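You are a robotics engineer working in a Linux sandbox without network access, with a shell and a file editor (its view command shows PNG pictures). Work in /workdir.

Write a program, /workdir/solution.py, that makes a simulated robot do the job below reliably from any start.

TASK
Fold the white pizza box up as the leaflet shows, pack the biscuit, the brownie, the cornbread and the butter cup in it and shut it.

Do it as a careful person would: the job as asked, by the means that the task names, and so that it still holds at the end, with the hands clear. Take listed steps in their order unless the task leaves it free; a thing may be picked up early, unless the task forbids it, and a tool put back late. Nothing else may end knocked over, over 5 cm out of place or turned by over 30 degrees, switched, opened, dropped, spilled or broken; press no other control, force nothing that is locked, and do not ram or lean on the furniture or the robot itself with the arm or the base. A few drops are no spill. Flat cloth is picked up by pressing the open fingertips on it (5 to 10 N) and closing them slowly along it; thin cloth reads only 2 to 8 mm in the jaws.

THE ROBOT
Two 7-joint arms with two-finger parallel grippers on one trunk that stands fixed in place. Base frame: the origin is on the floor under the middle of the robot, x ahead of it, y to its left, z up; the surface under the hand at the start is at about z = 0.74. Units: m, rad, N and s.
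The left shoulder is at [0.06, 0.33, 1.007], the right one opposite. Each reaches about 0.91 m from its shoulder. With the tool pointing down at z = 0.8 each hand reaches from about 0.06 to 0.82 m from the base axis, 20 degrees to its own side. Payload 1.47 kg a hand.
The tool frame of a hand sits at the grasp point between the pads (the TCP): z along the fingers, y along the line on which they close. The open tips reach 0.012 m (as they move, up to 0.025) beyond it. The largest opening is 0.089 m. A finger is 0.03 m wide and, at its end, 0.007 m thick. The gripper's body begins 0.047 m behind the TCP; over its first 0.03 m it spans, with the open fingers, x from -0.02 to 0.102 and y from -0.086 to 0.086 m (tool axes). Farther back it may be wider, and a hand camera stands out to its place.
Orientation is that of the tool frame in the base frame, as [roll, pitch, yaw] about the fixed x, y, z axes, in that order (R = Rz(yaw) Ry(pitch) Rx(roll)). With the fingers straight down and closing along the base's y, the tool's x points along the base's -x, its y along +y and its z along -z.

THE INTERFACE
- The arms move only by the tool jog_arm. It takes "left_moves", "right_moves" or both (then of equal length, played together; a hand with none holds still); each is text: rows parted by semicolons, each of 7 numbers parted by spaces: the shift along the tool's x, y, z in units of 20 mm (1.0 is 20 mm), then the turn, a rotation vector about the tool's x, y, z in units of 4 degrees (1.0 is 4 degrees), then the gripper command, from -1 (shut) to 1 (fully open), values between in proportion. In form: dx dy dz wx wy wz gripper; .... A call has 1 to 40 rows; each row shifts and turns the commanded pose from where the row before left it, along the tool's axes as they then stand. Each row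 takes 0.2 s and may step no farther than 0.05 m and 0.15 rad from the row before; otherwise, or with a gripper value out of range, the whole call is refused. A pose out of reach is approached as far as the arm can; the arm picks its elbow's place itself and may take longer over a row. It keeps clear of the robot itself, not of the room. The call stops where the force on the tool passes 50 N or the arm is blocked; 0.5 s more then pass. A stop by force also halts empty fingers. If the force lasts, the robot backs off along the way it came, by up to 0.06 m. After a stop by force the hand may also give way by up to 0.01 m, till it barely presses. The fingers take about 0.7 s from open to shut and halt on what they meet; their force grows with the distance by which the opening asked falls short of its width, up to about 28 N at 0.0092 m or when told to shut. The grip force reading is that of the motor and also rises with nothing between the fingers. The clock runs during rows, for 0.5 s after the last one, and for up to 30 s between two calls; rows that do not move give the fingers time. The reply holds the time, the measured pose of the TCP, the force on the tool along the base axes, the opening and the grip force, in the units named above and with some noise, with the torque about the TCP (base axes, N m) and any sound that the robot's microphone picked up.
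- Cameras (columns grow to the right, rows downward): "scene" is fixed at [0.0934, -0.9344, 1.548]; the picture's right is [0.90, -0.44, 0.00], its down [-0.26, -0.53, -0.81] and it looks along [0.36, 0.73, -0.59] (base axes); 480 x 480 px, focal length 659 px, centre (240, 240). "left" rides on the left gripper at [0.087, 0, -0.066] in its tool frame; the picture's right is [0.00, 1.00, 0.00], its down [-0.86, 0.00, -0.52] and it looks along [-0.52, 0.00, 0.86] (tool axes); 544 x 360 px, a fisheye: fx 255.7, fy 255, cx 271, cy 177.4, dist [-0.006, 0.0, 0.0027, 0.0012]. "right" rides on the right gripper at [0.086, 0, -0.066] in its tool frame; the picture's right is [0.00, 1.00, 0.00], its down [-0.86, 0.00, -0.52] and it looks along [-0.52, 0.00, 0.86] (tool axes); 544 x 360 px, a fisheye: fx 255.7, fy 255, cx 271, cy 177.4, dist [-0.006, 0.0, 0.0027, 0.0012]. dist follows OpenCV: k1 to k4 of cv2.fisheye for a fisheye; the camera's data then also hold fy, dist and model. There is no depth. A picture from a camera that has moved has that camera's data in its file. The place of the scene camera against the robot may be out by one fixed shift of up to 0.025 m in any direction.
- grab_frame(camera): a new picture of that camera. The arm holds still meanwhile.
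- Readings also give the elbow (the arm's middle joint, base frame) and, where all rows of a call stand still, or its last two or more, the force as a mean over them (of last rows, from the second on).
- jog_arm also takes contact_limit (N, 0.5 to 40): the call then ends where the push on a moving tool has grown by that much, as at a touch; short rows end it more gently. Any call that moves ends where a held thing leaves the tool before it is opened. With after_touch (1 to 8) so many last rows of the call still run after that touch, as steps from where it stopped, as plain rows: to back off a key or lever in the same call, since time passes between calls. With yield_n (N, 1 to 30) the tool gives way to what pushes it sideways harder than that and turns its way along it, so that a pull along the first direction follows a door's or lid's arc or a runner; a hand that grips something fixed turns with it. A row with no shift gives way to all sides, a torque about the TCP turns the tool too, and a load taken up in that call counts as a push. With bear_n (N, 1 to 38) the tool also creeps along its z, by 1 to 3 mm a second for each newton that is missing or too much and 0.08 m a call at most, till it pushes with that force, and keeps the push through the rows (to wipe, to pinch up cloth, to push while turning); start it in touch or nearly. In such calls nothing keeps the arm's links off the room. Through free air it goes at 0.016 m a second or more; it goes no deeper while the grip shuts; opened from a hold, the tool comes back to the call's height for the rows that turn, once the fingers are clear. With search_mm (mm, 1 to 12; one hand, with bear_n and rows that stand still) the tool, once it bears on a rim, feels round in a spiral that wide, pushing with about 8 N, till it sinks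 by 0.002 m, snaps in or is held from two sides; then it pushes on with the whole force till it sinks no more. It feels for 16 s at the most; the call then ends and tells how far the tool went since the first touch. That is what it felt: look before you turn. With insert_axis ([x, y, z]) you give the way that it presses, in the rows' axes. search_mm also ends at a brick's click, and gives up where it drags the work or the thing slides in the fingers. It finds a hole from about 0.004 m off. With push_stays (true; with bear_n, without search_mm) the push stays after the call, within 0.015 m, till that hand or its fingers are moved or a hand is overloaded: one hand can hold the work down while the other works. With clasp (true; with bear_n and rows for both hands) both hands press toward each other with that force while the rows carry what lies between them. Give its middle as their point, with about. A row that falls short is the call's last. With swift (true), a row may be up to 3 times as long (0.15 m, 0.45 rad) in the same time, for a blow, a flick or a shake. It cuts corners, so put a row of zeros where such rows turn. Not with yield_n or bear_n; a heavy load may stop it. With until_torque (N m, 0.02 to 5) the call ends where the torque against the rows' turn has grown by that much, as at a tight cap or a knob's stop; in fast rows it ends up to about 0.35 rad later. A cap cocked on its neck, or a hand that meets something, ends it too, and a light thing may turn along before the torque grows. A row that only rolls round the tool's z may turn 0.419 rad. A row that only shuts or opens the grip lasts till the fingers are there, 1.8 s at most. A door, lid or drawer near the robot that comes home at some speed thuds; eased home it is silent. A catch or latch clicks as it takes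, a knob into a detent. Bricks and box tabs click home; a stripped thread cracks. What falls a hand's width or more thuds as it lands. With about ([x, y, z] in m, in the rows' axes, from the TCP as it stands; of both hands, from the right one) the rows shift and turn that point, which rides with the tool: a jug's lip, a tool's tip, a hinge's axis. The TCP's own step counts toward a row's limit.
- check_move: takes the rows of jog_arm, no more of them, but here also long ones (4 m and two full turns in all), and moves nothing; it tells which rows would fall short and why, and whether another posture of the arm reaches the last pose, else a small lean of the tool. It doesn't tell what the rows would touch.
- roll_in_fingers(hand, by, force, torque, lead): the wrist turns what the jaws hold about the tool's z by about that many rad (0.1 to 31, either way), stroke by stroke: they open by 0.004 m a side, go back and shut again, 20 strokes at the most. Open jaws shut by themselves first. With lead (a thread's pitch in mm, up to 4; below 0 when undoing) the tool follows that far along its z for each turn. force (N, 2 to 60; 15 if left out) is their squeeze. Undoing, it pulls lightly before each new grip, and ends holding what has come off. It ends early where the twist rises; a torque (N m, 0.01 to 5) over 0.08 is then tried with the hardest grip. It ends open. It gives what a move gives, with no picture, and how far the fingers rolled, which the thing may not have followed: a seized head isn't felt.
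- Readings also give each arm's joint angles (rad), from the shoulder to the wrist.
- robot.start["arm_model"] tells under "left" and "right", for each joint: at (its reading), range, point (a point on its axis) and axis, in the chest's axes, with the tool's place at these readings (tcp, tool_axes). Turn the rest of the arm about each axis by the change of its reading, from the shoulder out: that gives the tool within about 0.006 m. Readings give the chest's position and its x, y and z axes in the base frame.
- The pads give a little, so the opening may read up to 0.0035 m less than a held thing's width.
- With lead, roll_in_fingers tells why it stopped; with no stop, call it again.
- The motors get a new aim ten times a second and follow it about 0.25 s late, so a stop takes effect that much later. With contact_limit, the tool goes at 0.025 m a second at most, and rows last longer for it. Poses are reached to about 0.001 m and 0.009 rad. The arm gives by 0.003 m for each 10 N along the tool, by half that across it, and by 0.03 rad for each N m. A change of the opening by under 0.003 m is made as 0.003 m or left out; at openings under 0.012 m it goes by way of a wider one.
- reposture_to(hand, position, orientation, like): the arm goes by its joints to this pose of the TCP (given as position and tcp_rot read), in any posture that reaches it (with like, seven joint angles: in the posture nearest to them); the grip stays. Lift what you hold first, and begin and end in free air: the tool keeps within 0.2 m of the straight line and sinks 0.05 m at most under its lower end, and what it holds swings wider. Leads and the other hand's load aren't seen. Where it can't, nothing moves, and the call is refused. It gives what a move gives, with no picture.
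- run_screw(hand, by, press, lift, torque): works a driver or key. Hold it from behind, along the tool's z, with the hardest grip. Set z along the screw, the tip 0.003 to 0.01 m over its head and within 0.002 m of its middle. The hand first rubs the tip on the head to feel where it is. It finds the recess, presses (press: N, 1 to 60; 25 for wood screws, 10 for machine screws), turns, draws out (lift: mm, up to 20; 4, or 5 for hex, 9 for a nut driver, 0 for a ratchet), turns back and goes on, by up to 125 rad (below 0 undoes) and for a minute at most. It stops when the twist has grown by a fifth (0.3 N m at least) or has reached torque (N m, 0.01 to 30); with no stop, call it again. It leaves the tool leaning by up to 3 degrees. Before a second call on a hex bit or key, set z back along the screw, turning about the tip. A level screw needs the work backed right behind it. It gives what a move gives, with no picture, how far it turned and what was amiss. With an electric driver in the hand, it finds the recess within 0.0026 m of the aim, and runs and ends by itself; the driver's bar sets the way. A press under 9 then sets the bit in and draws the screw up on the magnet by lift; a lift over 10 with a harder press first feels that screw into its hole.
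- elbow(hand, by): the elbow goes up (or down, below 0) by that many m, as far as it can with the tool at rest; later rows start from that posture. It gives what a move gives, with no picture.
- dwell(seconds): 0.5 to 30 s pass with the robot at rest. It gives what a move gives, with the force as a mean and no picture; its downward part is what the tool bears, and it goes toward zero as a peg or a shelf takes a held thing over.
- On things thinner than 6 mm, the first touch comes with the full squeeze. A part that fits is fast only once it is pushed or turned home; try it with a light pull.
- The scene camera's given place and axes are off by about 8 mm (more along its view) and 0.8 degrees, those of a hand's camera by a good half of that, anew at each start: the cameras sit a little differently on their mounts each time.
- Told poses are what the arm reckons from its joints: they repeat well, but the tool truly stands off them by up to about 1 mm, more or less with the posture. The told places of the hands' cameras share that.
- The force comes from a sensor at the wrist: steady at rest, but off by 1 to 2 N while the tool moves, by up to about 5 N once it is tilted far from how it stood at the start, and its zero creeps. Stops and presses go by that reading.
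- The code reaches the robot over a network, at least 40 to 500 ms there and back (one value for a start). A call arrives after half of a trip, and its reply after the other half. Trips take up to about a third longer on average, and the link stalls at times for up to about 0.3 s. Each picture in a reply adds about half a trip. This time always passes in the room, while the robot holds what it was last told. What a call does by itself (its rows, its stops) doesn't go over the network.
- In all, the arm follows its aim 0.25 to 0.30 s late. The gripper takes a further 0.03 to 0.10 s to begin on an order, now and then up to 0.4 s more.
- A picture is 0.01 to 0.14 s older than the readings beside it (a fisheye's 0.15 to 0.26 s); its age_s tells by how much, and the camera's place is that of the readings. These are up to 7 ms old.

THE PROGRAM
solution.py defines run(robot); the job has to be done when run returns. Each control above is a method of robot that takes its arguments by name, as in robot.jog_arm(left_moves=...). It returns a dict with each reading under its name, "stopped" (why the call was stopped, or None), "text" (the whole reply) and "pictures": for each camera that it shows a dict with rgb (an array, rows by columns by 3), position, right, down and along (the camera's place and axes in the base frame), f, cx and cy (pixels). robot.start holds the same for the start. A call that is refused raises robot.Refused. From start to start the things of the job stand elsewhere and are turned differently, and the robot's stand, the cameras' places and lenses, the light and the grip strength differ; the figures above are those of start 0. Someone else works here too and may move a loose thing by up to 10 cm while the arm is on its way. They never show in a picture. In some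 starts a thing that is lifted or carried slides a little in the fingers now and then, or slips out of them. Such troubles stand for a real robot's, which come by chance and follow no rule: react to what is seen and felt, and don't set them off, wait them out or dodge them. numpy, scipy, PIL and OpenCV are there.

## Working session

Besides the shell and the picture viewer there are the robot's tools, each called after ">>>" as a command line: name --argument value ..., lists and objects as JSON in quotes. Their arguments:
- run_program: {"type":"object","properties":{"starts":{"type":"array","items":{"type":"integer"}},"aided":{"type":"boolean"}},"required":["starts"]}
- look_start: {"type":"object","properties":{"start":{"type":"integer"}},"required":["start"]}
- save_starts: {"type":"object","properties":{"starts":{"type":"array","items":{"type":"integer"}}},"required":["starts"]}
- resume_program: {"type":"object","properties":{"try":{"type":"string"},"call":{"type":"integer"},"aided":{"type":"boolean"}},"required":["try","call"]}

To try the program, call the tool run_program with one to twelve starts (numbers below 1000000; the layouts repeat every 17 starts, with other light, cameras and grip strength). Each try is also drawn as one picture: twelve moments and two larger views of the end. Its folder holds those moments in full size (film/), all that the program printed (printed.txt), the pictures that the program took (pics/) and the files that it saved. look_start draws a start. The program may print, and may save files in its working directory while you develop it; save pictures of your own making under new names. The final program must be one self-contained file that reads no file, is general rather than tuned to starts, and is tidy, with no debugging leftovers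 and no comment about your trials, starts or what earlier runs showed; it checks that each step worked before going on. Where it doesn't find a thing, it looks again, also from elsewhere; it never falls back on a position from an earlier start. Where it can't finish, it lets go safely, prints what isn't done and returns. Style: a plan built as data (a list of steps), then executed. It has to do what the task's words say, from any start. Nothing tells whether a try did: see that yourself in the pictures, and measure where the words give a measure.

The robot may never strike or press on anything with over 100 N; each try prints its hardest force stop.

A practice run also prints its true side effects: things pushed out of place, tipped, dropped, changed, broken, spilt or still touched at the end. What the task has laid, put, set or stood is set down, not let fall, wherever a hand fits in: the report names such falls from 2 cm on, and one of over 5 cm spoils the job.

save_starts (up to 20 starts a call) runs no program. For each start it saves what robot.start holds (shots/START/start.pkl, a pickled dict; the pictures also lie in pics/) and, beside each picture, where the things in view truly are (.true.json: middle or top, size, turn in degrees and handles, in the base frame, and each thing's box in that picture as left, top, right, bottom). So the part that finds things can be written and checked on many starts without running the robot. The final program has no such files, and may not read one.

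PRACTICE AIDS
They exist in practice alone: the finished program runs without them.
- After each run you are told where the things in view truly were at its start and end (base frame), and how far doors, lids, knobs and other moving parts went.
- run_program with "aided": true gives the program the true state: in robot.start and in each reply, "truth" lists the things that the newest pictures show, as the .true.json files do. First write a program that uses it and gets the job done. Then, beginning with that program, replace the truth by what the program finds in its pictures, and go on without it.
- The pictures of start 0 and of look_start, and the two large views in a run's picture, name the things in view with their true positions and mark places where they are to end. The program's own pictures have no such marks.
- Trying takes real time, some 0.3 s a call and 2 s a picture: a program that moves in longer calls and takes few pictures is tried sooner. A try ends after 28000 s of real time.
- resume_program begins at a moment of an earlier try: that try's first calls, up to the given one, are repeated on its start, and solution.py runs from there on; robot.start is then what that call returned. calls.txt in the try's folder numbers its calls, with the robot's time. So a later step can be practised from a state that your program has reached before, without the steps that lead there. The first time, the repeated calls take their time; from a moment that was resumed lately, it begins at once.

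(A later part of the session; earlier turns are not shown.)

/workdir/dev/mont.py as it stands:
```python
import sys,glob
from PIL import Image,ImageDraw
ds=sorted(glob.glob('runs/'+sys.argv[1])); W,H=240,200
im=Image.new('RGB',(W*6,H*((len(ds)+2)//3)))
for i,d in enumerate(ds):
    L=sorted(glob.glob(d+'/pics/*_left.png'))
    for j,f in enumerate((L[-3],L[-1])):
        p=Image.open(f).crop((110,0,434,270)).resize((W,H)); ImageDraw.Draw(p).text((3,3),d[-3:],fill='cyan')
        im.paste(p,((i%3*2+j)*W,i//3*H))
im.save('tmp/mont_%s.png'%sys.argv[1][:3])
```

>>> run_program --starts '[10390,11300,12197,13101,13991,14894,15797,16699,17604,18512,19403,20299]'

```text
start 10390: the program ran to its end; ended at 925 s after 371 calls; force stops 0; side effects: none; picture: runs/074_start10390/film.png
truly, at the start (base frame, m): white pizza box middle [0.481, 0.019, 0.741], turned -173.0 degrees; biscuit middle [0.331, 0.182, 0.752], turned -37.0 degrees; white pizza box inside top [0.481, 0.018, 0.743], turned -173.0 degrees; brownie middle [0.483, 0.279, 0.751], turned 165.0 degrees; cornbread middle [0.682, 0.19, 0.752], turned 49.0 degrees; butter cup middle [0.404, 0.271, 0.75], turned -17.0 degrees; white pizza box back wall middle [0.496, -0.1, 0.741], turned to -0.0 degrees (shut 90.0, open 0.0); white pizza box right side middle [0.366, 0.004, 0.741], turned to 0.0 degrees (shut 90.0, open 0.0); white pizza box right back ear middle [0.382, -0.115, 0.741], turned to 0.0 degrees (shut 90.0, open 0.0); sausage slice middle [0.516, 0.595, 0.745], turned 60.0 degrees; white pizza box left side middle [0.595, 0.034, 0.741], turned to 0.0 degrees (shut 90.0, open 0.0); white pizza box left back ear middle [0.611, -0.085, 0.741], turned to 0.0 degrees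 (shut 90.0, open 0.0); white pizza box front wall middle [0.465, 0.139, 0.741], turned to -0.0 degrees (shut 90.0, open 0.0); white pizza box lid middle [0.511, -0.215, 0.741], turned to 0.0 degrees (shut 90.0, open 0.0); white pizza box right lid wing middle [0.407, -0.232, 0.741], turned to 0.0 degrees (shut 90.0, open 0.0); white pizza box right front ear middle [0.35, 0.126, 0.741], turned to -0.0 degrees (shut 90.0, open 0.0)
truly, at the end (base frame, m): white pizza box inside top [0.486, 0.027, 0.743], turned -168.0 degrees; small jalapeno middle [0.459, -0.518, 0.764], turned -127.0 degrees; thyme bunch middle [0.387, -0.521, 0.763], turned -142.0 degrees; small peeled onion middle [0.529, -0.501, 0.77], turned -90.0 degrees; small peeled onion middle [0.523, -0.567, 0.77], turned -50.0 degrees; small checkered board middle [0.453, -0.567, 0.747], turned -90.0 degrees; small jalapeno middle [0.454, -0.616, 0.764], turned 37.0 degrees; scallion bunch middle [0.387, -0.615, 0.764], turned -128.0 degrees; small peeled onion middle [0.529, -0.633, 0.77], turned -10.0 degrees; white pizza box wall top middle [0.465, 0.12, 0.79], turned to 81.0 degrees (shut 90.0, open 0.0); white pizza box front wall middle [0.465, 0.123, 0.766], turned to 89.5 degrees (shut 90.0, open 0.0); white pizza box inner wall middle [0.466, 0.116, 0.767], turned to 98.0 degrees (shut 90.0, open 0.0); white pizza box lid flap middle [0.467, 0.113, 0.768], turned to 88.8 degrees (shut 90.0, open 0.0); prep pot lid middle [0.643, -0.6, 0.756], turned -90.0 degrees; white pizza box back wall middle [0.506, -0.066, 0.766], turned to 89.3 degrees (shut 90.0, open 0.0)
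truly, parts that move: white pizza box back wall turns from 90 (shut) to 0 (open) degrees: -0 at the start, -0 to 90.5 on the way, 89.3 at the end; white pizza box right side turns from 90 (shut) to 0 (open) degrees: 0 at the start, 0 to 136.9 on the way, 89.4 at the end; white pizza box right back ear turns from 90 (shut) to 0 (open) degrees: 0 at the start, -4.9 to 157.8 on the way, 89.5 at the end; white pizza box left side turns from 90 (shut) to 0 (open) degrees: 0 at the start, 0 to 135 on the way, 89.2 at the end; white pizza box left back ear turns from 90 (shut) to 0 (open) degrees: 0 at the start, -1.4 to 155.9 on the way, 89.5 at the end; white pizza box front wall turns from 90 (shut) to 0 (open) degrees: -0 at the start, -0 to 90.7 on the way, 89.5 at the end; white pizza box lid turns from 90 (shut) to 0 (open) degrees: 0 at the start, -2.8 to 91.3 on the way, 91.3 at the end; white pizza box right lid wing turns from 90 (shut) to 0 (open) degrees: 0 at the start, 0 to 101.2 on the way, 87.7 at the end
The box is folded, packed and shut.

start 11300: the program ran to its end; ended at 1047 s after 383 calls; force stops 0; side effects: none; picture: runs/074_start11300/film.png
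truly, at the start (base frame, m): white pizza box middle [0.442, -0.111, 0.741], turned 172.0 degrees; biscuit middle [0.334, 0.171, 0.752], turned 3.0 degrees; white pizza box inside top [0.442, -0.113, 0.743], turned 172.0 degrees; brownie middle [0.406, 0.145, 0.751], turned -83.0 degrees; cornbread middle [0.542, 0.133, 0.752], turned -110.0 degrees; butter cup middle [0.642, 0.151, 0.75], turned 132.0 degrees; white pizza box back wall middle [0.427, -0.231, 0.741], turned to -0.0 degrees (shut 90.0, open 0.0); white pizza box right back ear middle [0.312, -0.215, 0.741], turned to 0.0 degrees (shut 90.0, open 0.0); white pizza box right side middle [0.328, -0.096, 0.741], turned to 0.0 degrees (shut 90.0, open 0.0); white pizza box left back ear middle [0.541, -0.246, 0.741], turned to 0.0 degrees (shut 90.0, open 0.0); white pizza box left side middle [0.557, -0.126, 0.741], turned to 0.0 degrees (shut 90.0, open 0.0); white pizza box lid middle [0.411, -0.346, 0.741], turned to 0.0 degrees (shut 90.0, open 0.0); white pizza box front wall middle [0.458, 0.008, 0.741], turned to -0.0 degrees (shut 90.0, open 0.0); white pizza box inner wall middle [0.465, 0.062, 0.741], turned to 0.0 degrees (shut 90.0, open 0.0); white pizza box right lid wing middle [0.306, -0.335, 0.741], turned to 0.0 degrees (shut 90.0, open 0.0); white pizza box left lid wing middle [0.516, -0.363, 0.741], turned to 0.0 degrees (shut 90.0, open 0.0)
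truly, at the end (base frame, m): white pizza box inside top [0.458, -0.062, 0.743], turned -168.0 degrees; small jalapeno middle [0.459, -0.568, 0.764], turned -127.0 degrees; small peeled onion middle [0.529, -0.551, 0.77], turned -90.0 degrees; thyme bunch middle [0.387, -0.571, 0.763], turned -142.0 degrees; small peeled onion middle [0.523, -0.617, 0.77], turned -50.0 degrees; small checkered board middle [0.453, -0.617, 0.747], turned -90.0 degrees; white pizza box back wall middle [0.478, -0.155, 0.766], turned to 88.4 degrees (shut 90.0, open 0.0); small jalapeno middle [0.454, -0.666, 0.764], turned 37.0 degrees; scallion bunch middle [0.387, -0.665, 0.764], turned -128.0 degrees; small peeled onion middle [0.529, -0.683, 0.77], turned -10.0 degrees; white pizza box lid middle [0.459, -0.066, 0.789], turned to 91.8 degrees (shut 90.0, open 0.0); white pizza box right lid wing middle [0.372, -0.081, 0.77], turned to 87.8 degrees (shut 90.0, open 0.0); white pizza box right side middle [0.368, -0.079, 0.766], turned to 89.7 degrees (shut 90.0, open 0.0); leaflet middle [0.764, -0.228, 0.873], turned -95.0 degrees; prep pot lid middle [0.643, -0.65, 0.756], turned -90.0 degrees; white pizza box wall top middle [0.438, 0.031, 0.79], turned to 81.4 degrees (shut 90.0, open 0.0)
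truly, parts that move: white pizza box back wall turns from 90 (shut) to 0 (open) degrees: -0 at the start, -0.1 to 90.5 on the way, 88.4 at the end; white pizza box right back ear turns from 90 (shut) to 0 (open) degrees: 0 at the start, -5.1 to 158.8 on the way, 90.3 at the end; white pizza box right side turns from 90 (shut) to 0 (open) degrees: 0 at the start, 0 to 137 on the way, 89.7 at the end; white pizza box left back ear turns from 90 (shut) to 0 (open) degrees: 0 at the start, -2.8 to 155 on the way, 89.5 at the end; white pizza box left side turns from 90 (shut) to 0 (open) degrees: 0 at the start, 0 to 135.8 on the way, 89.2 at the end; white pizza box lid turns from 90 (shut) to 0 (open) degrees: 0 at the start, -2.4 to 91.8 on the way, 91.8 at the end; white pizza box front wall turns from 90 (shut) to 0 (open) degrees: -0 at the start, -0 to 90.6 on the way, 89.5 at the end; white pizza box inner wall turns from 90 (shut) to 0 (open) degrees: 0 at the start, 0 to 109.4 on the way, 97.7 at the end
Could not pack the butter cup: the box is not to be seen.
The box is folded, packed and shut.

start 12197: the program ran to its end; ended at 839 s after 367 calls; force stops 0; side effects: none; picture: runs/074_start12197/film.png
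truly, at the start (base frame, m): white pizza box middle [0.455, -0.169, 0.741], turned 156.0 degrees; biscuit middle [0.653, 0.131, 0.752], turned 86.0 degrees; white pizza box inside top [0.455, -0.17, 0.743], turned 156.0 degrees; brownie middle [0.465, 0.108, 0.751], turned -85.0 degrees; cornbread middle [0.686, 0.045, 0.752], turned -51.0 degrees; butter cup middle [0.399, 0.071, 0.75], turned 87.0 degrees; white pizza box right front ear middle [0.4, -0.01, 0.741], turned to -0.0 degrees (shut 90.0, open 0.0); white pizza box inner wall middle [0.527, -0.009, 0.741], turned to 0.0 degrees (shut 90.0, open 0.0); white pizza box wall top middle [0.516, -0.034, 0.741], turned to -0.0 degrees (shut 90.0, open 0.0); white pizza box back wall middle [0.406, -0.279, 0.741], turned to -0.0 degrees (shut 90.0, open 0.0); white pizza box right side middle [0.35, -0.122, 0.741], turned to 0.0 degrees (shut 90.0, open 0.0); white pizza box front wall middle [0.504, -0.059, 0.741], turned to -0.0 degrees (shut 90.0, open 0.0); white pizza box right back ear middle [0.301, -0.232, 0.741], turned to 0.0 degrees (shut 90.0, open 0.0); white pizza box left side middle [0.561, -0.216, 0.741], turned to 0.0 degrees (shut 90.0, open 0.0); white pizza box left back ear middle [0.512, -0.326, 0.741], turned to 0.0 degrees (shut 90.0, open 0.0); white pizza box lid middle [0.359, -0.385, 0.741], turned to 0.0 degrees (shut 90.0, open 0.0)
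truly, at the end (base frame, m): white pizza box inside top [0.513, -0.121, 0.743], turned -178.0 degrees; white pizza box back wall middle [0.517, -0.216, 0.766], turned to 89.5 degrees (shut 90.0, open 0.0); small peeled onion middle [0.529, -0.601, 0.77], turned -90.0 degrees; small jalapeno middle [0.459, -0.618, 0.764], turned -127.0 degrees; thyme bunch middle [0.387, -0.621, 0.763], turned -142.0 degrees; white pizza box lid middle [0.514, -0.125, 0.788], turned to 91.2 degrees (shut 90.0, open 0.0); white pizza box right lid wing middle [0.426, -0.125, 0.77], turned to 87.8 degrees (shut 90.0, open 0.0); white pizza box right side middle [0.422, -0.123, 0.766], turned to 89.8 degrees (shut 90.0, open 0.0); small peeled onion middle [0.523, -0.667, 0.77], turned -50.0 degrees; small checkered board middle [0.453, -0.667, 0.747], turned -90.0 degrees; small jalapeno middle [0.454, -0.716, 0.764], turned 37.0 degrees; scallion bunch middle [0.387, -0.715, 0.764], turned -128.0 degrees; white pizza box left lid wing middle [0.601, -0.119, 0.77], turned to 87.7 degrees (shut 90.0, open 0.0); white pizza box left side middle [0.605, -0.116, 0.766], turned to 89.2 degrees (shut 90.0, open 0.0); small peeled onion middle [0.529, -0.733, 0.77], turned -10.0 degrees; leaflet middle [0.797, -0.254, 0.873], turned -98.0 degrees
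truly, parts that move: white pizza box right front ear turns from 90 (shut) to 0 (open) degrees: -0 at the start, -7.1 to 111.3 on the way, 89.6 at the end; white pizza box inner wall turns from 90 (shut) to 0 (open) degrees: 0 at the start, 0 to 106.8 on the way, 97.1 at the end; white pizza box wall top turns from 90 (shut) to 0 (open) degrees: -0 at the start, -0 to 98.3 on the way, 81.9 at the end; white pizza box back wall turns from 90 (shut) to 0 (open) degrees: -0 at the start, -0.2 to 90.5 on the way, 89.5 at the end; white pizza box right side turns from 90 (shut) to 0 (open) degrees: 0 at the start, 0 to 137.9 on the way, 89.8 at the end; white pizza box front wall turns from 90 (shut) to 0 (open) degrees: -0 at the start, -0 to 90.7 on the way, 89.5 at the end; white pizza box right back ear turns from 90 (shut) to 0 (open) degrees: 0 at the start, -7.1 to 159.5 on the way, 89.6 at the end; white pizza box left side turns from 90 (shut) to 0 (open) degrees: 0 at the start, 0 to 134.4 on the way, 89.2 at the end
The box is folded, packed and shut.

start 13101: the program ran to its end; ended at 882 s after 366 calls; force stops 0; side effects: none; picture: runs/074_start13101/film.png
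truly, at the start (base frame, m): white pizza box middle [0.547, -0.102, 0.741], turned 143.0 degrees; biscuit middle [0.612, 0.192, 0.752], turned -134.0 degrees; white pizza box inside top [0.546, -0.104, 0.743], turned 143.0 degrees; brownie middle [0.406, 0.199, 0.751], turned 51.0 degrees; cornbread middle [0.706, 0.193, 0.752], turned -120.0 degrees; butter cup middle [0.499, 0.2, 0.75], turned -22.0 degrees; white pizza box back wall middle [0.475, -0.199, 0.741], turned to -0.0 degrees (shut 90.0, open 0.0); white pizza box left back ear middle [0.568, -0.268, 0.741], turned to 0.0 degrees (shut 90.0, open 0.0); white pizza box left side middle [0.64, -0.172, 0.741], turned to 0.0 degrees (shut 90.0, open 0.0); white pizza box lid middle [0.406, -0.292, 0.741], turned to 0.0 degrees (shut 90.0, open 0.0); white pizza box left lid wing middle [0.489, -0.358, 0.741], turned to 0.0 degrees (shut 90.0, open 0.0); white pizza box right back ear middle [0.383, -0.13, 0.741], turned to 0.0 degrees (shut 90.0, open 0.0); white pizza box right side middle [0.455, -0.033, 0.741], turned to 0.0 degrees (shut 90.0, open 0.0); white pizza box front wall middle [0.619, -0.006, 0.741], turned to -0.0 degrees (shut 90.0, open 0.0); white pizza box left front ear middle [0.713, -0.073, 0.741], turned to -0.0 degrees (shut 90.0, open 0.0); white pizza box right lid wing middle [0.32, -0.232, 0.741], turned to 0.0 degrees (shut 90.0, open 0.0)
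truly, at the end (base frame, m): white pizza box inside top [0.617, -0.102, 0.743], turned 170.0 degrees; thyme bunch middle [0.437, -0.571, 0.763], turned -142.0 degrees; small jalapeno middle [0.509, -0.568, 0.764], turned -127.0 degrees; small peeled onion middle [0.579, -0.551, 0.77], turned -90.0 degrees; small checkered board middle [0.503, -0.617, 0.747], turned -90.0 degrees; small peeled onion middle [0.573, -0.617, 0.77], turned -50.0 degrees; white pizza box back wall middle [0.6, -0.196, 0.766], turned to 88.4 degrees (shut 90.0, open 0.0); scallion bunch middle [0.437, -0.665, 0.764], turned -128.0 degrees; small jalapeno middle [0.504, -0.666, 0.764], turned 37.0 degrees; small peeled onion middle [0.579, -0.683, 0.77], turned -10.0 degrees; white pizza box right lid wing middle [0.531, -0.088, 0.77], turned to 87.7 degrees (shut 90.0, open 0.0); white pizza box lid middle [0.617, -0.107, 0.789], turned to 92.1 degrees (shut 90.0, open 0.0); white pizza box right side middle [0.528, -0.084, 0.766], turned to 89.6 degrees (shut 90.0, open 0.0)
truly, parts that move: white pizza box back wall turns from 90 (shut) to 0 (open) degrees: -0 at the start, -0.1 to 90.5 on the way, 88.4 at the end; white pizza box left back ear turns from 90 (shut) to 0 (open) degrees: 0 at the start, -1.6 to 156.5 on the way, 89.5 at the end; white pizza box left side turns from 90 (shut) to 0 (open) degrees: 0 at the start, 0 to 135.1 on the way, 89.2 at the end; white pizza box lid turns from 90 (shut) to 0 (open) degrees: 0 at the start, -2.1 to 92.1 on the way, 92.1 at the end; white pizza box left lid wing turns from 90 (shut) to 0 (open) degrees: 0 at the start, 0 to 108.4 on the way, 87.7 at the end; white pizza box right back ear turns from 90 (shut) to 0 (open) degrees: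 0 at the start, -6.4 to 157.5 on the way, 89.5 at the end; white pizza box right side turns from 90 (shut) to 0 (open) degrees: 0 at the start, 0 to 137.6 on the way, 89.6 at the end; white pizza box front wall turns from 90 (shut) to 0 (open) degrees: -0 at the start, -0 to 90.7 on the way, 89.5 at the end
The box is folded, packed and shut.

start 13991: the program ran to its end; ended at 841 s after 361 calls; force stops 0; side effects: none; picture: runs/074_start13991/film.png
truly, at the start (base frame, m): white pizza box middle [0.528, -0.017, 0.741], turned 177.0 degrees; biscuit middle [0.417, 0.245, 0.752], turned -11.0 degrees; white pizza box inside top [0.528, -0.019, 0.743], turned 177.0 degrees; brownie middle [0.585, 0.233, 0.751], turned 6.0 degrees; cornbread middle [0.771, 0.185, 0.752], turned 85.0 degrees; butter cup middle [0.681, 0.189, 0.75], turned 15.0 degrees; white pizza box right back ear middle [0.407, -0.132, 0.741], turned to 0.0 degrees (shut 90.0, open 0.0); white pizza box back wall middle [0.522, -0.138, 0.741], turned to -0.0 degrees (shut 90.0, open 0.0); white pizza box right side middle [0.413, -0.012, 0.741], turned to 0.0 degrees (shut 90.0, open 0.0); white pizza box right lid wing middle [0.411, -0.251, 0.741], turned to 0.0 degrees (shut 90.0, open 0.0); white pizza box lid middle [0.517, -0.253, 0.741], turned to 0.0 degrees (shut 90.0, open 0.0); white pizza box left back ear middle [0.638, -0.143, 0.741], turned to 0.0 degrees (shut 90.0, open 0.0); white pizza box left side middle [0.644, -0.023, 0.741], turned to 0.0 degrees (shut 90.0, open 0.0); white pizza box right front ear middle [0.419, 0.111, 0.741], turned to -0.0 degrees (shut 90.0, open 0.0); white pizza box front wall middle [0.534, 0.103, 0.741],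 turned to -0.0 degrees (shut 90.0, open 0.0); sausage slice middle [0.566, 0.675, 0.745], turned 10.0 degrees
truly, at the end (base frame, m): white pizza box inside top [0.536, -0.009, 0.743], turned -174.0 degrees; thyme bunch middle [0.437, -0.521, 0.763], turned -142.0 degrees; small jalapeno middle [0.51, -0.518, 0.764], turned -127.0 degrees; small peeled onion middle [0.579, -0.501, 0.77], turned -90.0 degrees; small checkered board middle [0.503, -0.567, 0.747], turned -90.0 degrees; scallion bunch middle [0.437, -0.615, 0.764], turned -128.0 degrees; small peeled onion middle [0.573, -0.567, 0.77], turned -50.0 degrees; small jalapeno middle [0.504, -0.616, 0.764], turned 37.0 degrees; small peeled onion middle [0.579, -0.633, 0.77], turned -10.0 degrees; white pizza box wall top middle [0.526, 0.085, 0.79], turned to 81.4 degrees (shut 90.0, open 0.0); white pizza box back wall middle [0.546, -0.104, 0.766], turned to 89.5 degrees (shut 90.0, open 0.0); white pizza box front wall middle [0.526, 0.089, 0.766], turned to 89.5 degrees (shut 90.0, open 0.0); white pizza box inner wall middle [0.526, 0.082, 0.767], turned to 97.6 degrees (shut 90.0, open 0.0); white pizza box lid flap middle [0.527, 0.078, 0.77], turned to 89.6 degrees (shut 90.0, open 0.0); prep pot lid middle [0.693, -0.6, 0.756], turned -90.0 degrees
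truly, parts that move: white pizza box right back ear turns from 90 (shut) to 0 (open) degrees: 0 at the start, -2.8 to 158.4 on the way, 89.6 at the end; white pizza box back wall turns from 90 (shut) to 0 (open) degrees: -0 at the start, -0.1 to 90.5 on the way, 89.5 at the end; white pizza box right side turns from 90 (shut) to 0 (open) degrees: 0 at the start, 0 to 135.8 on the way, 89.7 at the end; white pizza box right lid wing turns from 90 (shut) to 0 (open) degrees: 0 at the start, 0 to 99.6 on the way, 87.7 at the end; white pizza box lid turns from 90 (shut) to 0 (open) degrees: 0 at the start, -2 to 90.5 on the way, 90.5 at the end; white pizza box left back ear turns from 90 (shut) to 0 (open) degrees: 0 at the start, -2 to 155 on the way, 89.5 at the end; white pizza box left side turns from 90 (shut) to 0 (open) degrees: 0 at the start, 0 to 135.3 on the way, 89.1 at the end; white pizza box right front ear turns from 90 (shut) to 0 (open) degrees: -0 at the start, -2.8 to 113.6 on the way, 89.6 at the end
The box is folded, packed and shut.

start 14894: the program ran to its end; ended at 876 s after 373 calls; force stops 0; side effects: none; picture: runs/074_start14894/film.png
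truly, at the start (base frame, m): white pizza box middle [0.638, -0.263, 0.741], turned 158.0 degrees; biscuit middle [0.587, 0.02, 0.752], turned -105.0 degrees; white pizza box inside top [0.638, -0.264, 0.743], turned 158.0 degrees; brownie middle [0.509, -0.076, 0.751], turned 92.0 degrees; cornbread middle [0.69, 0.026, 0.752], turned -103.0 degrees; butter cup middle [0.823, 0.029, 0.75], turned -9.0 degrees; white pizza box right front ear middle [0.576, -0.107, 0.741], turned to -0.0 degrees (shut 90.0, open 0.0); white pizza box right side middle [0.531, -0.22, 0.741], turned to 0.0 degrees (shut 90.0, open 0.0); white pizza box right back ear middle [0.487, -0.332, 0.741], turned to 0.0 degrees (shut 90.0, open 0.0); white pizza box inner wall middle [0.703, -0.1, 0.741], turned to 0.0 degrees (shut 90.0, open 0.0); white pizza box wall top middle [0.693, -0.125, 0.741], turned to -0.0 degrees (shut 90.0, open 0.0); white pizza box right lid wing middle [0.452, -0.447, 0.741], turned to 0.0 degrees (shut 90.0, open 0.0); white pizza box back wall middle [0.594, -0.375, 0.741], turned to -0.0 degrees (shut 90.0, open 0.0); white pizza box front wall middle [0.683, -0.151, 0.741], turned to -0.0 degrees (shut 90.0, open 0.0); sausage slice middle [0.666, 0.395, 0.745], turned 60.0 degrees
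truly, at the end (base frame, m): white pizza box inside top [0.564, -0.215, 0.743], turned 173.0 degrees; white pizza box back wall middle [0.551, -0.309, 0.766], turned to 89.8 degrees (shut 90.0, open 0.0); white pizza box right lid wing middle [0.477, -0.204, 0.771], turned to 87.7 degrees (shut 90.0, open 0.0); white pizza box lid middle [0.563, -0.218, 0.789], turned to 90.2 degrees (shut 90.0, open 0.0); white pizza box right side middle [0.473, -0.201, 0.766], turned to 89.3 degrees (shut 90.0, open 0.0); sausage slice middle [0.666, 0.395, 0.745], turned 60.0 degrees; sausage slice middle [0.666, 0.475, 0.745], turned 10.0 degrees; white pizza box left lid wing middle [0.651, -0.226, 0.771], turned to 87.6 degrees (shut 90.0, open 0.0); white pizza box left side middle [0.655, -0.225, 0.766], turned to 89.1 degrees (shut 90.0, open 0.0); white pizza box wall top middle [0.576, -0.12, 0.79], turned to 81.1 degrees (shut 90.0, open 0.0); white pizza box lid flap middle [0.575, -0.127, 0.77], turned to 89.9 degrees (shut 90.0, open 0.0); white pizza box inner wall middle [0.575, -0.124, 0.767], turned to 97.9 degrees (shut 90.0, open 0.0); white pizza box front wall middle [0.576, -0.117, 0.766], turned to 89.5 degrees (shut 90.0, open 0.0); thyme bunch middle [0.537, -0.721, 0.763], turned -142.0 degrees
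truly, parts that move: white pizza box right front ear turns from 90 (shut) to 0 (open) degrees: -0 at the start, -0.8 to 111.7 on the way, 89.6 at the end; white pizza box right side turns from 90 (shut) to 0 (open) degrees: 0 at the start, 0 to 134.6 on the way, 89.3 at the end; white pizza box right back ear turns from 90 (shut) to 0 (open) degrees: 0 at the start, -0.8 to 159.5 on the way, 89.6 at the end; white pizza box inner wall turns from 90 (shut) to 0 (open) degrees: 0 at the start, 0 to 108.4 on the way, 97.9 at the end; white pizza box wall top turns from 90 (shut) to 0 (open) degrees: -0 at the start, -0 to 97.7 on the way, 81.1 at the end; white pizza box right lid wing turns from 90 (shut) to 0 (open) degrees: 0 at the start, 0 to 102 on the way, 87.7 at the end; white pizza box back wall turns from 90 (shut) to 0 (open) degrees: -0 at the start, -0.2 to 90.5 on the way, 89.8 at the end; white pizza box front wall turns from 90 (shut) to 0 (open) degrees: -0 at the start, -0 to 90.6 on the way, 89.5 at the end
The box is folded, packed and shut.

start 15797: the program ran to its end; ended at 828 s after 358 calls; force stops 0; side effects: none; picture: runs/074_start15797/film.png
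truly, at the start (base frame, m): white pizza box middle [0.641, -0.22, 0.741], turned -174.0 degrees; biscuit middle [0.491, 0.078, 0.752], turned -39.0 degrees; white pizza box inside top [0.641, -0.222, 0.743], turned -174.0 degrees; brownie middle [0.598, 0.11, 0.751], turned -68.0 degrees; cornbread middle [0.761, 0.054, 0.752], turned -98.0 degrees; butter cup middle [0.882, 0.089, 0.75], turned -74.0 degrees; white pizza box right side middle [0.526, -0.232, 0.741], turned to 0.0 degrees (shut 90.0, open 0.0); white pizza box right front ear middle [0.514, -0.11, 0.741], turned to -0.0 degrees (shut 90.0, open 0.0); white pizza box right back ear middle [0.538, -0.351, 0.741], turned to 0.0 degrees (shut 90.0, open 0.0); white pizza box front wall middle [0.629, -0.1, 0.741], turned to -0.0 degrees (shut 90.0, open 0.0); white pizza box wall top middle [0.627, -0.073, 0.741], turned to -0.0 degrees (shut 90.0, open 0.0); white pizza box inner wall middle [0.624, -0.046, 0.741], turned to 0.0 degrees (shut 90.0, open 0.0); white pizza box back wall middle [0.653, -0.341, 0.741], turned to -0.0 degrees (shut 90.0, open 0.0); white pizza box right lid wing middle [0.559, -0.469, 0.741], turned to 0.0 degrees (shut 90.0, open 0.0)
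truly, at the end (base frame, m): white pizza box inside top [0.568, -0.216, 0.743], turned 173.0 degrees; white pizza box back wall middle [0.556, -0.31, 0.766], turned to 90.3 degrees (shut 90.0, open 0.0); white pizza box right lid wing middle [0.481, -0.205, 0.771], turned to 87.7 degrees (shut 90.0, open 0.0); white pizza box lid middle [0.568, -0.219, 0.789], turned to 89.7 degrees (shut 90.0, open 0.0); white pizza box right side middle [0.477, -0.203, 0.766], turned to 89.5 degrees (shut 90.0, open 0.0); sausage slice middle [0.666, 0.445, 0.745], turned 60.0 degrees; white pizza box left lid wing middle [0.655, -0.227, 0.771], turned to 87.6 degrees (shut 90.0, open 0.0); white pizza box left side middle [0.659, -0.226, 0.766], turned to 89.1 degrees (shut 90.0, open 0.0); sausage slice middle [0.666, 0.525, 0.745], turned 10.0 degrees; thyme bunch middle [0.537, -0.671, 0.763], turned -142.0 degrees; white pizza box wall top middle [0.58, -0.122, 0.79], turned to 81.9 degrees (shut 90.0, open 0.0); white pizza box lid flap middle [0.579, -0.129, 0.77], turned to 90.5 degrees (shut 90.0, open 0.0); white pizza box inner wall middle [0.58, -0.125, 0.767], turned to 97.2 degrees (shut 90.0, open 0.0); white pizza box front wall middle [0.58, -0.118, 0.766], turned to 89.5 degrees (shut 90.0, open 0.0); small jalapeno middle [0.609, -0.668, 0.764], turned -127.0 degrees; small peeled onion middle [0.679, -0.651, 0.77], turned -90.0 degrees
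truly, parts that move: white pizza box right side turns from 90 (shut) to 0 (open) degrees: 0 at the start, 0 to 134.8 on the way, 89.5 at the end; white pizza box right front ear turns from 90 (shut) to 0 (open) degrees: -0 at the start, -1.2 to 113.8 on the way, 89.6 at the end; white pizza box right back ear turns from 90 (shut) to 0 (open) degrees: 0 at the start, -1.2 to 158.4 on the way, 89.8 at the end; white pizza box front wall turns from 90 (shut) to 0 (open) degrees: -0 at the start, -0 to 90.6 on the way, 89.5 at the end; white pizza box wall top turns from 90 (shut) to 0 (open) degrees: -0 at the start, -0 to 97.5 on the way, 81.9 at the end; white pizza box inner wall turns from 90 (shut) to 0 (open) degrees: 0 at the start, 0 to 108.5 on the way, 97.2 at the end; white pizza box back wall turns from 90 (shut) to 0 (open) degrees: -0 at the start, -0.2 to 90.5 on the way, 90.3 at the end; white pizza box right lid wing turns from 90 (shut) to 0 (open) degrees: 0 at the start, 0 to 99.7 on the way, 87.7 at the end
The box is folded, packed and shut.

start 16699: the program ran to its end; ended at 959 s after 365 calls; force stops 0; side effects: none; picture: runs/074_start16699/film.png
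truly, at the start (base frame, m): white pizza box middle [0.546, -0.208, 0.741], turned 159.0 degrees; biscuit middle [0.464, 0.107, 0.752], turned 69.0 degrees; white pizza box inside top [0.546, -0.209, 0.743], turned 159.0 degrees; brownie middle [0.688, 0.01, 0.751], turned -129.0 degrees; cornbread middle [0.871, 0.097, 0.752], turned 62.0 degrees; butter cup middle [0.753, 0.095, 0.75], turned -29.0 degrees; white pizza box right side middle [0.438, -0.167, 0.741], turned to 0.0 degrees (shut 90.0, open 0.0); white pizza box right back ear middle [0.396, -0.28, 0.741], turned to 0.0 degrees (shut 90.0, open 0.0); white pizza box inner wall middle [0.608, -0.044, 0.741], turned to 0.0 degrees (shut 90.0, open 0.0); white pizza box right front ear middle [0.481, -0.052, 0.741], turned to -0.0 degrees (shut 90.0, open 0.0); sausage slice middle [0.616, 0.445, 0.745], turned 60.0 degrees; white pizza box wall top middle [0.598, -0.069, 0.741], turned to -0.0 degrees (shut 90.0, open 0.0); white pizza box back wall middle [0.504, -0.321, 0.741], turned to -0.0 degrees (shut 90.0, open 0.0); white pizza box front wall middle [0.589, -0.095, 0.741], turned to -0.0 degrees (shut 90.0, open 0.0); white pizza box right lid wing middle [0.363, -0.395, 0.741], turned to 0.0 degrees (shut 90.0, open 0.0); white pizza box left side middle [0.654, -0.248, 0.741], turned to 0.0 degrees (shut 90.0, open 0.0)
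truly, at the end (base frame, m): white pizza box inside top [0.563, -0.194, 0.743], turned 170.0 degrees; white pizza box back wall middle [0.547, -0.287, 0.766], turned to 90.0 degrees (shut 90.0, open 0.0); white pizza box lid middle [0.562, -0.197, 0.789], turned to 90.5 degrees (shut 90.0, open 0.0); white pizza box right lid wing middle [0.476, -0.179, 0.77], turned to 87.7 degrees (shut 90.0, open 0.0); white pizza box right side middle [0.473, -0.177, 0.766], turned to 89.3 degrees (shut 90.0, open 0.0); thyme bunch middle [0.487, -0.671, 0.763], turned -142.0 degrees; white pizza box left lid wing middle [0.65, -0.208, 0.77], turned to 87.7 degrees (shut 90.0, open 0.0); white pizza box left side middle [0.654, -0.207, 0.766], turned to 89.2 degrees (shut 90.0, open 0.0); small jalapeno middle [0.559, -0.668, 0.764], turned -127.0 degrees; white pizza box wall top middle [0.579, -0.1, 0.79], turned to 82.2 degrees (shut 90.0, open 0.0); small peeled onion middle [0.629, -0.651, 0.77], turned -90.0 degrees; white pizza box lid flap middle [0.578, -0.107, 0.768], turned to 89.7 degrees (shut 90.0, open 0.0); white pizza box inner wall middle [0.578, -0.104, 0.767], turned to 96.9 degrees (shut 90.0, open 0.0); white pizza box front wall middle [0.579, -0.097, 0.766], turned to 89.4 degrees (shut 90.0, open 0.0); pick block middle [0.753, 0.485, 0.754], turned 0.0 degrees; small checkered board middle [0.553, -0.717, 0.747], turned -90.0 degrees
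truly, parts that move: white pizza box right side turns from 90 (shut) to 0 (open) degrees: 0 at the start, 0 to 135.9 on the way, 89.3 at the end; white pizza box right back ear turns from 90 (shut) to 0 (open) degrees: 0 at the start, -3 to 160.2 on the way, 90.4 at the end; white pizza box inner wall turns from 90 (shut) to 0 (open) degrees: 0 at the start, 0 to 109.8 on the way, 96.9 at the end; white pizza box right front ear turns from 90 (shut) to 0 (open) degrees: -0 at the start, -3 to 113.5 on the way, 89.6 at the end; white pizza box wall top turns from 90 (shut) to 0 (open) degrees: -0 at the start, -0 to 97.4 on the way, 82.2 at the end; white pizza box back wall turns from 90 (shut) to 0 (open) degrees: -0 at the start, -0.1 to 90.5 on the way, 90 at the end; white pizza box front wall turns from 90 (shut) to 0 (open) degrees: -0 at the start, -0 to 90.6 on the way, 89.4 at the end; white pizza box right lid wing turns from 90 (shut) to 0 (open) degrees: 0 at the start, 0 to 99.7 on the way, 87.7 at the end
The box is folded, packed and shut.

start 17604: the program ran to its end; ended at 869 s after 356 calls; force stops 0; side effects: none; picture: runs/074_start17604/film.png
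truly, at the start (base frame, m): white pizza box middle [0.572, -0.25, 0.741], turned 171.0 degrees; biscuit middle [0.495, 0.035, 0.752], turned 25.0 degrees; white pizza box inside top [0.571, -0.251, 0.743], turned 171.0 degrees; brownie middle [0.638, 0.008, 0.751], turned 81.0 degrees; cornbread middle [0.733, 0.001, 0.752], turned -173.0 degrees; butter cup middle [0.826, 0.038, 0.75], turned 12.0 degrees; white pizza box right side middle [0.457, -0.232, 0.741], turned to 0.0 degrees (shut 90.0, open 0.0); white pizza box right back ear middle [0.439, -0.351, 0.741], turned to 0.0 degrees (shut 90.0, open 0.0); white pizza box right front ear middle [0.476, -0.111, 0.741], turned to -0.0 degrees (shut 90.0, open 0.0); white pizza box back wall middle [0.553, -0.369, 0.741], turned to -0.0 degrees (shut 90.0, open 0.0); white pizza box front wall middle [0.59, -0.13, 0.741], turned to -0.0 degrees (shut 90.0, open 0.0); white pizza box inner wall middle [0.598, -0.076, 0.741], turned to 0.0 degrees (shut 90.0, open 0.0); white pizza box wall top middle [0.594, -0.103, 0.741], turned to -0.0 degrees (shut 90.0, open 0.0); sausage slice middle [0.616, 0.395, 0.745], turned 60.0 degrees; white pizza box right lid wing middle [0.431, -0.47, 0.741], turned to 0.0 degrees (shut 90.0, open 0.0); white pizza box left side middle [0.686, -0.267, 0.741], turned to 0.0 degrees (shut 90.0, open 0.0)
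truly, at the end (base frame, m): white pizza box inside top [0.556, -0.203, 0.743], turned 173.0 degrees; white pizza box back wall middle [0.545, -0.298, 0.766], turned to 89.9 degrees (shut 90.0, open 0.0); white pizza box lid middle [0.556, -0.207, 0.789], turned to 90.6 degrees (shut 90.0, open 0.0); white pizza box right lid wing middle [0.469, -0.193, 0.77], turned to 87.7 degrees (shut 90.0, open 0.0); white pizza box right side middle [0.465, -0.191, 0.766], turned to 89.4 degrees (shut 90.0, open 0.0); sausage slice middle [0.616, 0.395, 0.745], turned 60.0 degrees; sausage slice middle [0.616, 0.475, 0.745], turned 10.0 degrees; white pizza box left lid wing middle [0.643, -0.214, 0.77], turned to 87.7 degrees (shut 90.0, open 0.0); white pizza box left side middle [0.647, -0.213, 0.766], turned to 89.2 degrees (shut 90.0, open 0.0); white pizza box wall top middle [0.567, -0.109, 0.79], turned to 81.4 degrees (shut 90.0, open 0.0); white pizza box lid flap middle [0.566, -0.116, 0.768], turned to 89.6 degrees (shut 90.0, open 0.0); white pizza box inner wall middle [0.567, -0.113, 0.767], turned to 97.7 degrees (shut 90.0, open 0.0); white pizza box front wall middle [0.568, -0.106, 0.766], turned to 89.5 degrees (shut 90.0, open 0.0); thyme bunch middle [0.487, -0.721, 0.763], turned -142.0 degrees; pick block middle [0.753, 0.435, 0.754], turned 0.0 degrees; small jalapeno middle [0.559, -0.718, 0.764], turned -127.0 degrees
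truly, parts that move: white pizza box right side turns from 90 (shut) to 0 (open) degrees: 0 at the start, 0 to 135.9 on the way, 89.4 at the end; white pizza box right back ear turns from 90 (shut) to 0 (open) degrees: 0 at the start, -3 to 158.9 on the way, 89.6 at the end; white pizza box right front ear turns from 90 (shut) to 0 (open) degrees: -0 at the start, -3 to 113.5 on the way, 89.6 at the end; white pizza box back wall turns from 90 (shut) to 0 (open) degrees: -0 at the start, -0.1 to 90.5 on the way, 89.9 at the end; white pizza box front wall turns from 90 (shut) to 0 (open) degrees: -0 at the start, -0 to 90.7 on the way, 89.5 at the end; white pizza box inner wall turns from 90 (shut) to 0 (open) degrees: 0 at the start, 0 to 107.9 on the way, 97.7 at the end; white pizza box wall top turns from 90 (shut) to 0 (open) degrees: -0 at the start, -0 to 98.3 on the way, 81.4 at the end; white pizza box right lid wing turns from 90 (shut) to 0 (open) degrees: 0 at the start, -0.1 to 102.1 on the way, 87.7 at the end
The box is folded, packed and shut.

start 18512: the program ran to its end; ended at 871 s after 357 calls; force stops 0; side effects: none; picture: runs/074_start18512/film.png
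truly, at the start (base frame, m): white pizza box middle [0.595, -0.142, 0.741], turned 161.0 degrees; biscuit middle [0.451, 0.064, 0.752], turned -117.0 degrees; white pizza box inside top [0.594, -0.143, 0.743], turned 161.0 degrees; brownie middle [0.671, 0.101, 0.751], turned 62.0 degrees; cornbread middle [0.582, 0.133, 0.752], turned 124.0 degrees; butter cup middle [0.779, 0.148, 0.75], turned 54.0 degrees; white pizza box right back ear middle [0.447, -0.218, 0.741], turned to 0.0 degrees (shut 90.0, open 0.0); white pizza box right side middle [0.485, -0.104, 0.741], turned to 0.0 degrees (shut 90.0, open 0.0); white pizza box back wall middle [0.556, -0.256, 0.741], turned to -0.0 degrees (shut 90.0, open 0.0); white pizza box right front ear middle [0.525, 0.012, 0.741], turned to -0.0 degrees (shut 90.0, open 0.0); white pizza box right lid wing middle [0.417, -0.334, 0.741], turned to 0.0 degrees (shut 90.0, open 0.0); white pizza box lid middle [0.519, -0.365, 0.741], turned to 0.0 degrees (shut 90.0, open 0.0); white pizza box front wall middle [0.634, -0.027, 0.741], turned to -0.0 degrees (shut 90.0, open 0.0); white pizza box inner wall middle [0.651, 0.024, 0.741], turned to 0.0 degrees (shut 90.0, open 0.0); white pizza box wall top middle [0.642, -0.001, 0.741], turned to -0.0 degrees (shut 90.0, open 0.0); white pizza box left back ear middle [0.665, -0.293, 0.741], turned to 0.0 degrees (shut 90.0, open 0.0)
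truly, at the end (base frame, m): white pizza box inside top [0.572, -0.168, 0.743], turned 171.0 degrees; white pizza box back wall middle [0.558, -0.262, 0.766], turned to 89.7 degrees (shut 90.0, open 0.0); thyme bunch middle [0.487, -0.621, 0.763], turned -142.0 degrees; white pizza box lid middle [0.572, -0.172, 0.789], turned to 90.5 degrees (shut 90.0, open 0.0); white pizza box right lid wing middle [0.486, -0.155, 0.77], turned to 87.7 degrees (shut 90.0, open 0.0); white pizza box right side middle [0.482, -0.152, 0.766], turned to 89.5 degrees (shut 90.0, open 0.0); small jalapeno middle [0.559, -0.618, 0.764], turned -127.0 degrees; small peeled onion middle [0.629, -0.601, 0.77], turned -90.0 degrees; small checkered board middle [0.553, -0.667, 0.747], turned -90.0 degrees; white pizza box left lid wing middle [0.659, -0.182, 0.77], turned to 87.6 degrees (shut 90.0, open 0.0); scallion bunch middle [0.487, -0.715, 0.764], turned -128.0 degrees; white pizza box left side middle [0.664, -0.181, 0.766], turned to 89.1 degrees (shut 90.0, open 0.0); small peeled onion middle [0.623, -0.667, 0.77], turned -50.0 degrees; small jalapeno middle [0.554, -0.716, 0.764], turned 37.0 degrees; white pizza box wall top middle [0.587, -0.074, 0.79], turned to 81.7 degrees (shut 90.0, open 0.0); white pizza box lid flap middle [0.586, -0.081, 0.769], turned to 89.6 degrees (shut 90.0, open 0.0)
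truly, parts that move: white pizza box right back ear turns from 90 (shut) to 0 (open) degrees: 0 at the start, -3.5 to 158 on the way, 89.6 at the end; white pizza box right side turns from 90 (shut) to 0 (open) degrees: 0 at the start, 0 to 136.2 on the way, 89.5 at the end; white pizza box back wall turns from 90 (shut) to 0 (open) degrees: -0 at the start, -0 to 90.5 on the way, 89.7 at the end; white pizza box right front ear turns from 90 (shut) to 0 (open) degrees: -0 at the start, -3.5 to 113.9 on the way, 89.6 at the end; white pizza box right lid wing turns from 90 (shut) to 0 (open) degrees: 0 at the start, 0 to 102.3 on the way, 87.7 at the end; white pizza box lid turns from 90 (shut) to 0 (open) degrees: 0 at the start, -2.8 to 90.5 on the way, 90.5 at the end; white pizza box front wall turns from 90 (shut) to 0 (open) degrees: -0 at the start, -0 to 90.7 on the way, 89.5 at the end; white pizza box inner wall turns from 90 (shut) to 0 (open) degrees: 0 at the start, 0 to 109.6 on the way, 97.4 at the end
The box is folded, packed and shut.

start 19403: the program ran to its end; ended at 880 s after 359 calls; force stops 0; side effects: none; picture: runs/074_start19403/film.png
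truly, at the start (base frame, m): white pizza box middle [0.553, -0.237, 0.741], turned -179.0 degrees; biscuit middle [0.346, -0.074, 0.752], turned -74.0 degrees; white pizza box inside top [0.553, -0.238, 0.743], turned -179.0 degrees; brownie middle [0.353, 0.058, 0.751], turned -129.0 degrees; cornbread middle [0.517, 0.037, 0.752], turned 78.0 degrees; butter cup middle [0.673, -0.015, 0.75], turned 46.0 degrees; white pizza box inner wall middle [0.549, -0.062, 0.741], turned to 0.0 degrees (shut 90.0, open 0.0); white pizza box wall top middle [0.549, -0.089, 0.741], turned to -0.0 degrees (shut 90.0, open 0.0); white pizza box right front ear middle [0.435, -0.117, 0.741], turned to -0.0 degrees (shut 90.0, open 0.0); white pizza box right side middle [0.437, -0.239, 0.741], turned to 0.0 degrees (shut 90.0, open 0.0); white pizza box front wall middle [0.55, -0.116, 0.741], turned to -0.0 degrees (shut 90.0, open 0.0); white pizza box right back ear middle [0.44, -0.359, 0.741], turned to 0.0 degrees (shut 90.0, open 0.0); sausage slice middle [0.516, 0.395, 0.745], turned 60.0 degrees; white pizza box back wall middle [0.555, -0.358, 0.741], turned to -0.0 degrees (shut 90.0, open 0.0); white pizza box left front ear middle [0.665, -0.112, 0.741], turned to -0.0 degrees (shut 90.0, open 0.0); white pizza box right lid wing middle [0.452, -0.478, 0.741], turned to 0.0 degrees (shut 90.0, open 0.0)
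truly, at the end (base frame, m): white pizza box inside top [0.52, -0.233, 0.743], turned 176.0 degrees; white pizza box back wall middle [0.514, -0.328, 0.766], turned to 90.0 degrees (shut 90.0, open 0.0); sausage slice middle [0.516, 0.395, 0.745], turned 60.0 degrees; white pizza box lid middle [0.52, -0.236, 0.789], turned to 90.2 degrees (shut 90.0, open 0.0); sausage slice middle [0.516, 0.475, 0.745], turned 10.0 degrees; white pizza box right lid wing middle [0.432, -0.228, 0.77], turned to 87.7 degrees (shut 90.0, open 0.0); white pizza box right side middle [0.429, -0.226, 0.766], turned to 89.6 degrees (shut 90.0, open 0.0); white pizza box left lid wing middle [0.608, -0.239, 0.77], turned to 87.6 degrees (shut 90.0, open 0.0); pick block middle [0.653, 0.435, 0.754], turned 0.0 degrees; white pizza box left side middle [0.612, -0.237, 0.766], turned to 89.1 degrees (shut 90.0, open 0.0); white pizza box wall top middle [0.526, -0.138, 0.79], turned to 82.2 degrees (shut 90.0, open 0.0); white pizza box lid flap middle [0.525, -0.145, 0.769], turned to 89.9 degrees (shut 90.0, open 0.0); white pizza box inner wall middle [0.526, -0.142, 0.767], turned to 96.8 degrees (shut 90.0, open 0.0); white pizza box front wall middle [0.526, -0.135, 0.766], turned to 89.4 degrees (shut 90.0, open 0.0); small peeled onion middle [0.529, -0.701, 0.77], turned -90.0 degrees; small jalapeno middle [0.459, -0.718, 0.764], turned -127.0 degrees
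truly, parts that move: white pizza box inner wall turns from 90 (shut) to 0 (open) degrees: 0 at the start, 0 to 108.4 on the way, 96.8 at the end; white pizza box wall top turns from 90 (shut) to 0 (open) degrees: -0 at the start, -0 to 97.4 on the way, 82.2 at the end; white pizza box right front ear turns from 90 (shut) to 0 (open) degrees: -0 at the start, -6.2 to 113.2 on the way, 89.6 at the end; white pizza box right side turns from 90 (shut) to 0 (open) degrees: 0 at the start, 0 to 137.5 on the way, 89.6 at the end; white pizza box front wall turns from 90 (shut) to 0 (open) degrees: -0 at the start, -0 to 90.7 on the way, 89.4 at the end; white pizza box right back ear turns from 90 (shut) to 0 (open) degrees: 0 at the start, -6.1 to 158 on the way, 89.6 at the end; white pizza box back wall turns from 90 (shut) to 0 (open) degrees: -0 at the start, -0.1 to 90.5 on the way, 90 at the end; white pizza box left front ear turns from 90 (shut) to 0 (open) degrees: -0 at the start, -2.6 to 112.4 on the way, 89.6 at the end
The box is folded, packed and shut.

start 20299: the program ran to its end; ended at 799 s after 348 calls; force stops 0; side effects: none; picture: runs/074_start20299/film.png
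truly, at the start (base frame, m): white pizza box middle [0.519, -0.238, 0.741], turned -167.0 degrees; biscuit middle [0.406, 0.048, 0.752], turned 104.0 degrees; white pizza box inside top [0.519, -0.24, 0.743], turned -167.0 degrees; brownie middle [0.486, 0.056, 0.751], turned -100.0 degrees; cornbread middle [0.65, 0.106, 0.752], turned 122.0 degrees; butter cup middle [0.727, -0.006, 0.75], turned -13.0 degrees; white pizza box left back ear middle [0.657, -0.33, 0.741], turned to 0.0 degrees (shut 90.0, open 0.0); white pizza box left side middle [0.631, -0.213, 0.741], turned to 0.0 degrees (shut 90.0, open 0.0); white pizza box back wall middle [0.545, -0.356, 0.741], turned to -0.0 degrees (shut 90.0, open 0.0); sausage slice middle [0.566, 0.475, 0.745], turned 10.0 degrees; white pizza box left lid wing middle [0.674, -0.449, 0.741], turned to 0.0 degrees (shut 90.0, open 0.0); white pizza box lid middle [0.57, -0.469, 0.741], turned to 0.0 degrees (shut 90.0, open 0.0); white pizza box right back ear middle [0.432, -0.381, 0.741], turned to 0.0 degrees (shut 90.0, open 0.0); white pizza box right side middle [0.406, -0.263, 0.741], turned to 0.0 degrees (shut 90.0, open 0.0); white pizza box left front ear middle [0.605, -0.094, 0.741], turned to -0.0 degrees (shut 90.0, open 0.0); white pizza box front wall middle [0.492, -0.12, 0.741], turned to -0.0 degrees (shut 90.0, open 0.0)
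truly, at the end (base frame, m): white pizza box inside top [0.503, -0.214, 0.743], turned 179.0 degrees; white pizza box back wall middle [0.501, -0.308, 0.766], turned to 90.2 degrees (shut 90.0, open 0.0); white pizza box lid middle [0.503, -0.217, 0.789], turned to 90.1 degrees (shut 90.0, open 0.0); white pizza box right side middle [0.411, -0.21, 0.766], turned to 89.5 degrees (shut 90.0, open 0.0); white pizza box left lid wing middle [0.591, -0.215, 0.77], turned to 87.6 degrees (shut 90.0, open 0.0); white pizza box left side middle [0.595, -0.214, 0.766], turned to 89.1 degrees (shut 90.0, open 0.0); white pizza box wall top middle [0.505, -0.118, 0.79], turned to 81.5 degrees (shut 90.0, open 0.0); white pizza box lid flap middle [0.505, -0.126, 0.769], turned to 90.1 degrees (shut 90.0, open 0.0); pick block middle [0.703, 0.435, 0.754], turned 0.0 degrees; white pizza box inner wall middle [0.505, -0.122, 0.767], turned to 97.6 degrees (shut 90.0, open 0.0); white pizza box front wall middle [0.505, -0.115, 0.766], turned to 89.5 degrees (shut 90.0, open 0.0); thyme bunch middle [0.437, -0.721, 0.763], turned -142.0 degrees; small jalapeno middle [0.509, -0.718, 0.764], turned -127.0 degrees; small peeled onion middle [0.579, -0.701, 0.77], turned -90.0 degrees
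truly, parts that move: white pizza box left back ear turns from 90 (shut) to 0 (open) degrees: 0 at the start, -2.2 to 154.7 on the way, 89.7 at the end; white pizza box left side turns from 90 (shut) to 0 (open) degrees: 0 at the start, 0 to 135.5 on the way, 89.1 at the end; white pizza box back wall turns from 90 (shut) to 0 (open) degrees: -0 at the start, -0.2 to 90.5 on the way, 90.2 at the end; white pizza box left lid wing turns from 90 (shut) to 0 (open) degrees: 0 at the start, 0 to 103.8 on the way, 87.6 at the end; white pizza box lid turns from 90 (shut) to 0 (open) degrees: 0 at the start, -2.8 to 90.1 on the way, 90.1 at the end; white pizza box right back ear turns from 90 (shut) to 0 (open) degrees: 0 at the start, -3.3 to 159.2 on the way, 90 at the end; white pizza box right side turns from 90 (shut) to 0 (open) degrees: 0 at the start, 0 to 136.1 on the way, 89.5 at the end; white pizza box left front ear turns from 90 (shut) to 0 (open) degrees: -0 at the start, -2.3 to 114.5 on the way, 89.6 at the end
The box is folded, packed and shut.
```

```bash
cd /workdir && d=$(ls runs | tail -1 | cut -c1-3); echo $d; python3 dev/mont.py "$d*"; for r in runs/$d*; do echo $r $(cat $r/printed.txt); done
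```

```text
074
runs/074_start10390 The box is folded, packed and shut.
runs/074_start11300 Could not pack the butter cup: the box is not to be seen. The box is folded, packed and shut.
runs/074_start12197 The box is folded, packed and shut.
runs/074_start13101 The box is folded, packed and shut.
runs/074_start13991 The box is folded, packed and shut.
runs/074_start14894 The box is folded, packed and shut.
runs/074_start15797 The box is folded, packed and shut.
runs/074_start16699 The box is folded, packed and shut.
runs/074_start17604 The box is folded, packed and shut.
runs/074_start18512 The box is folded, packed and shut.
runs/074_start19403 The box is folded, packed and shut.
runs/074_start20299 The box is folded, packed and shut.
```

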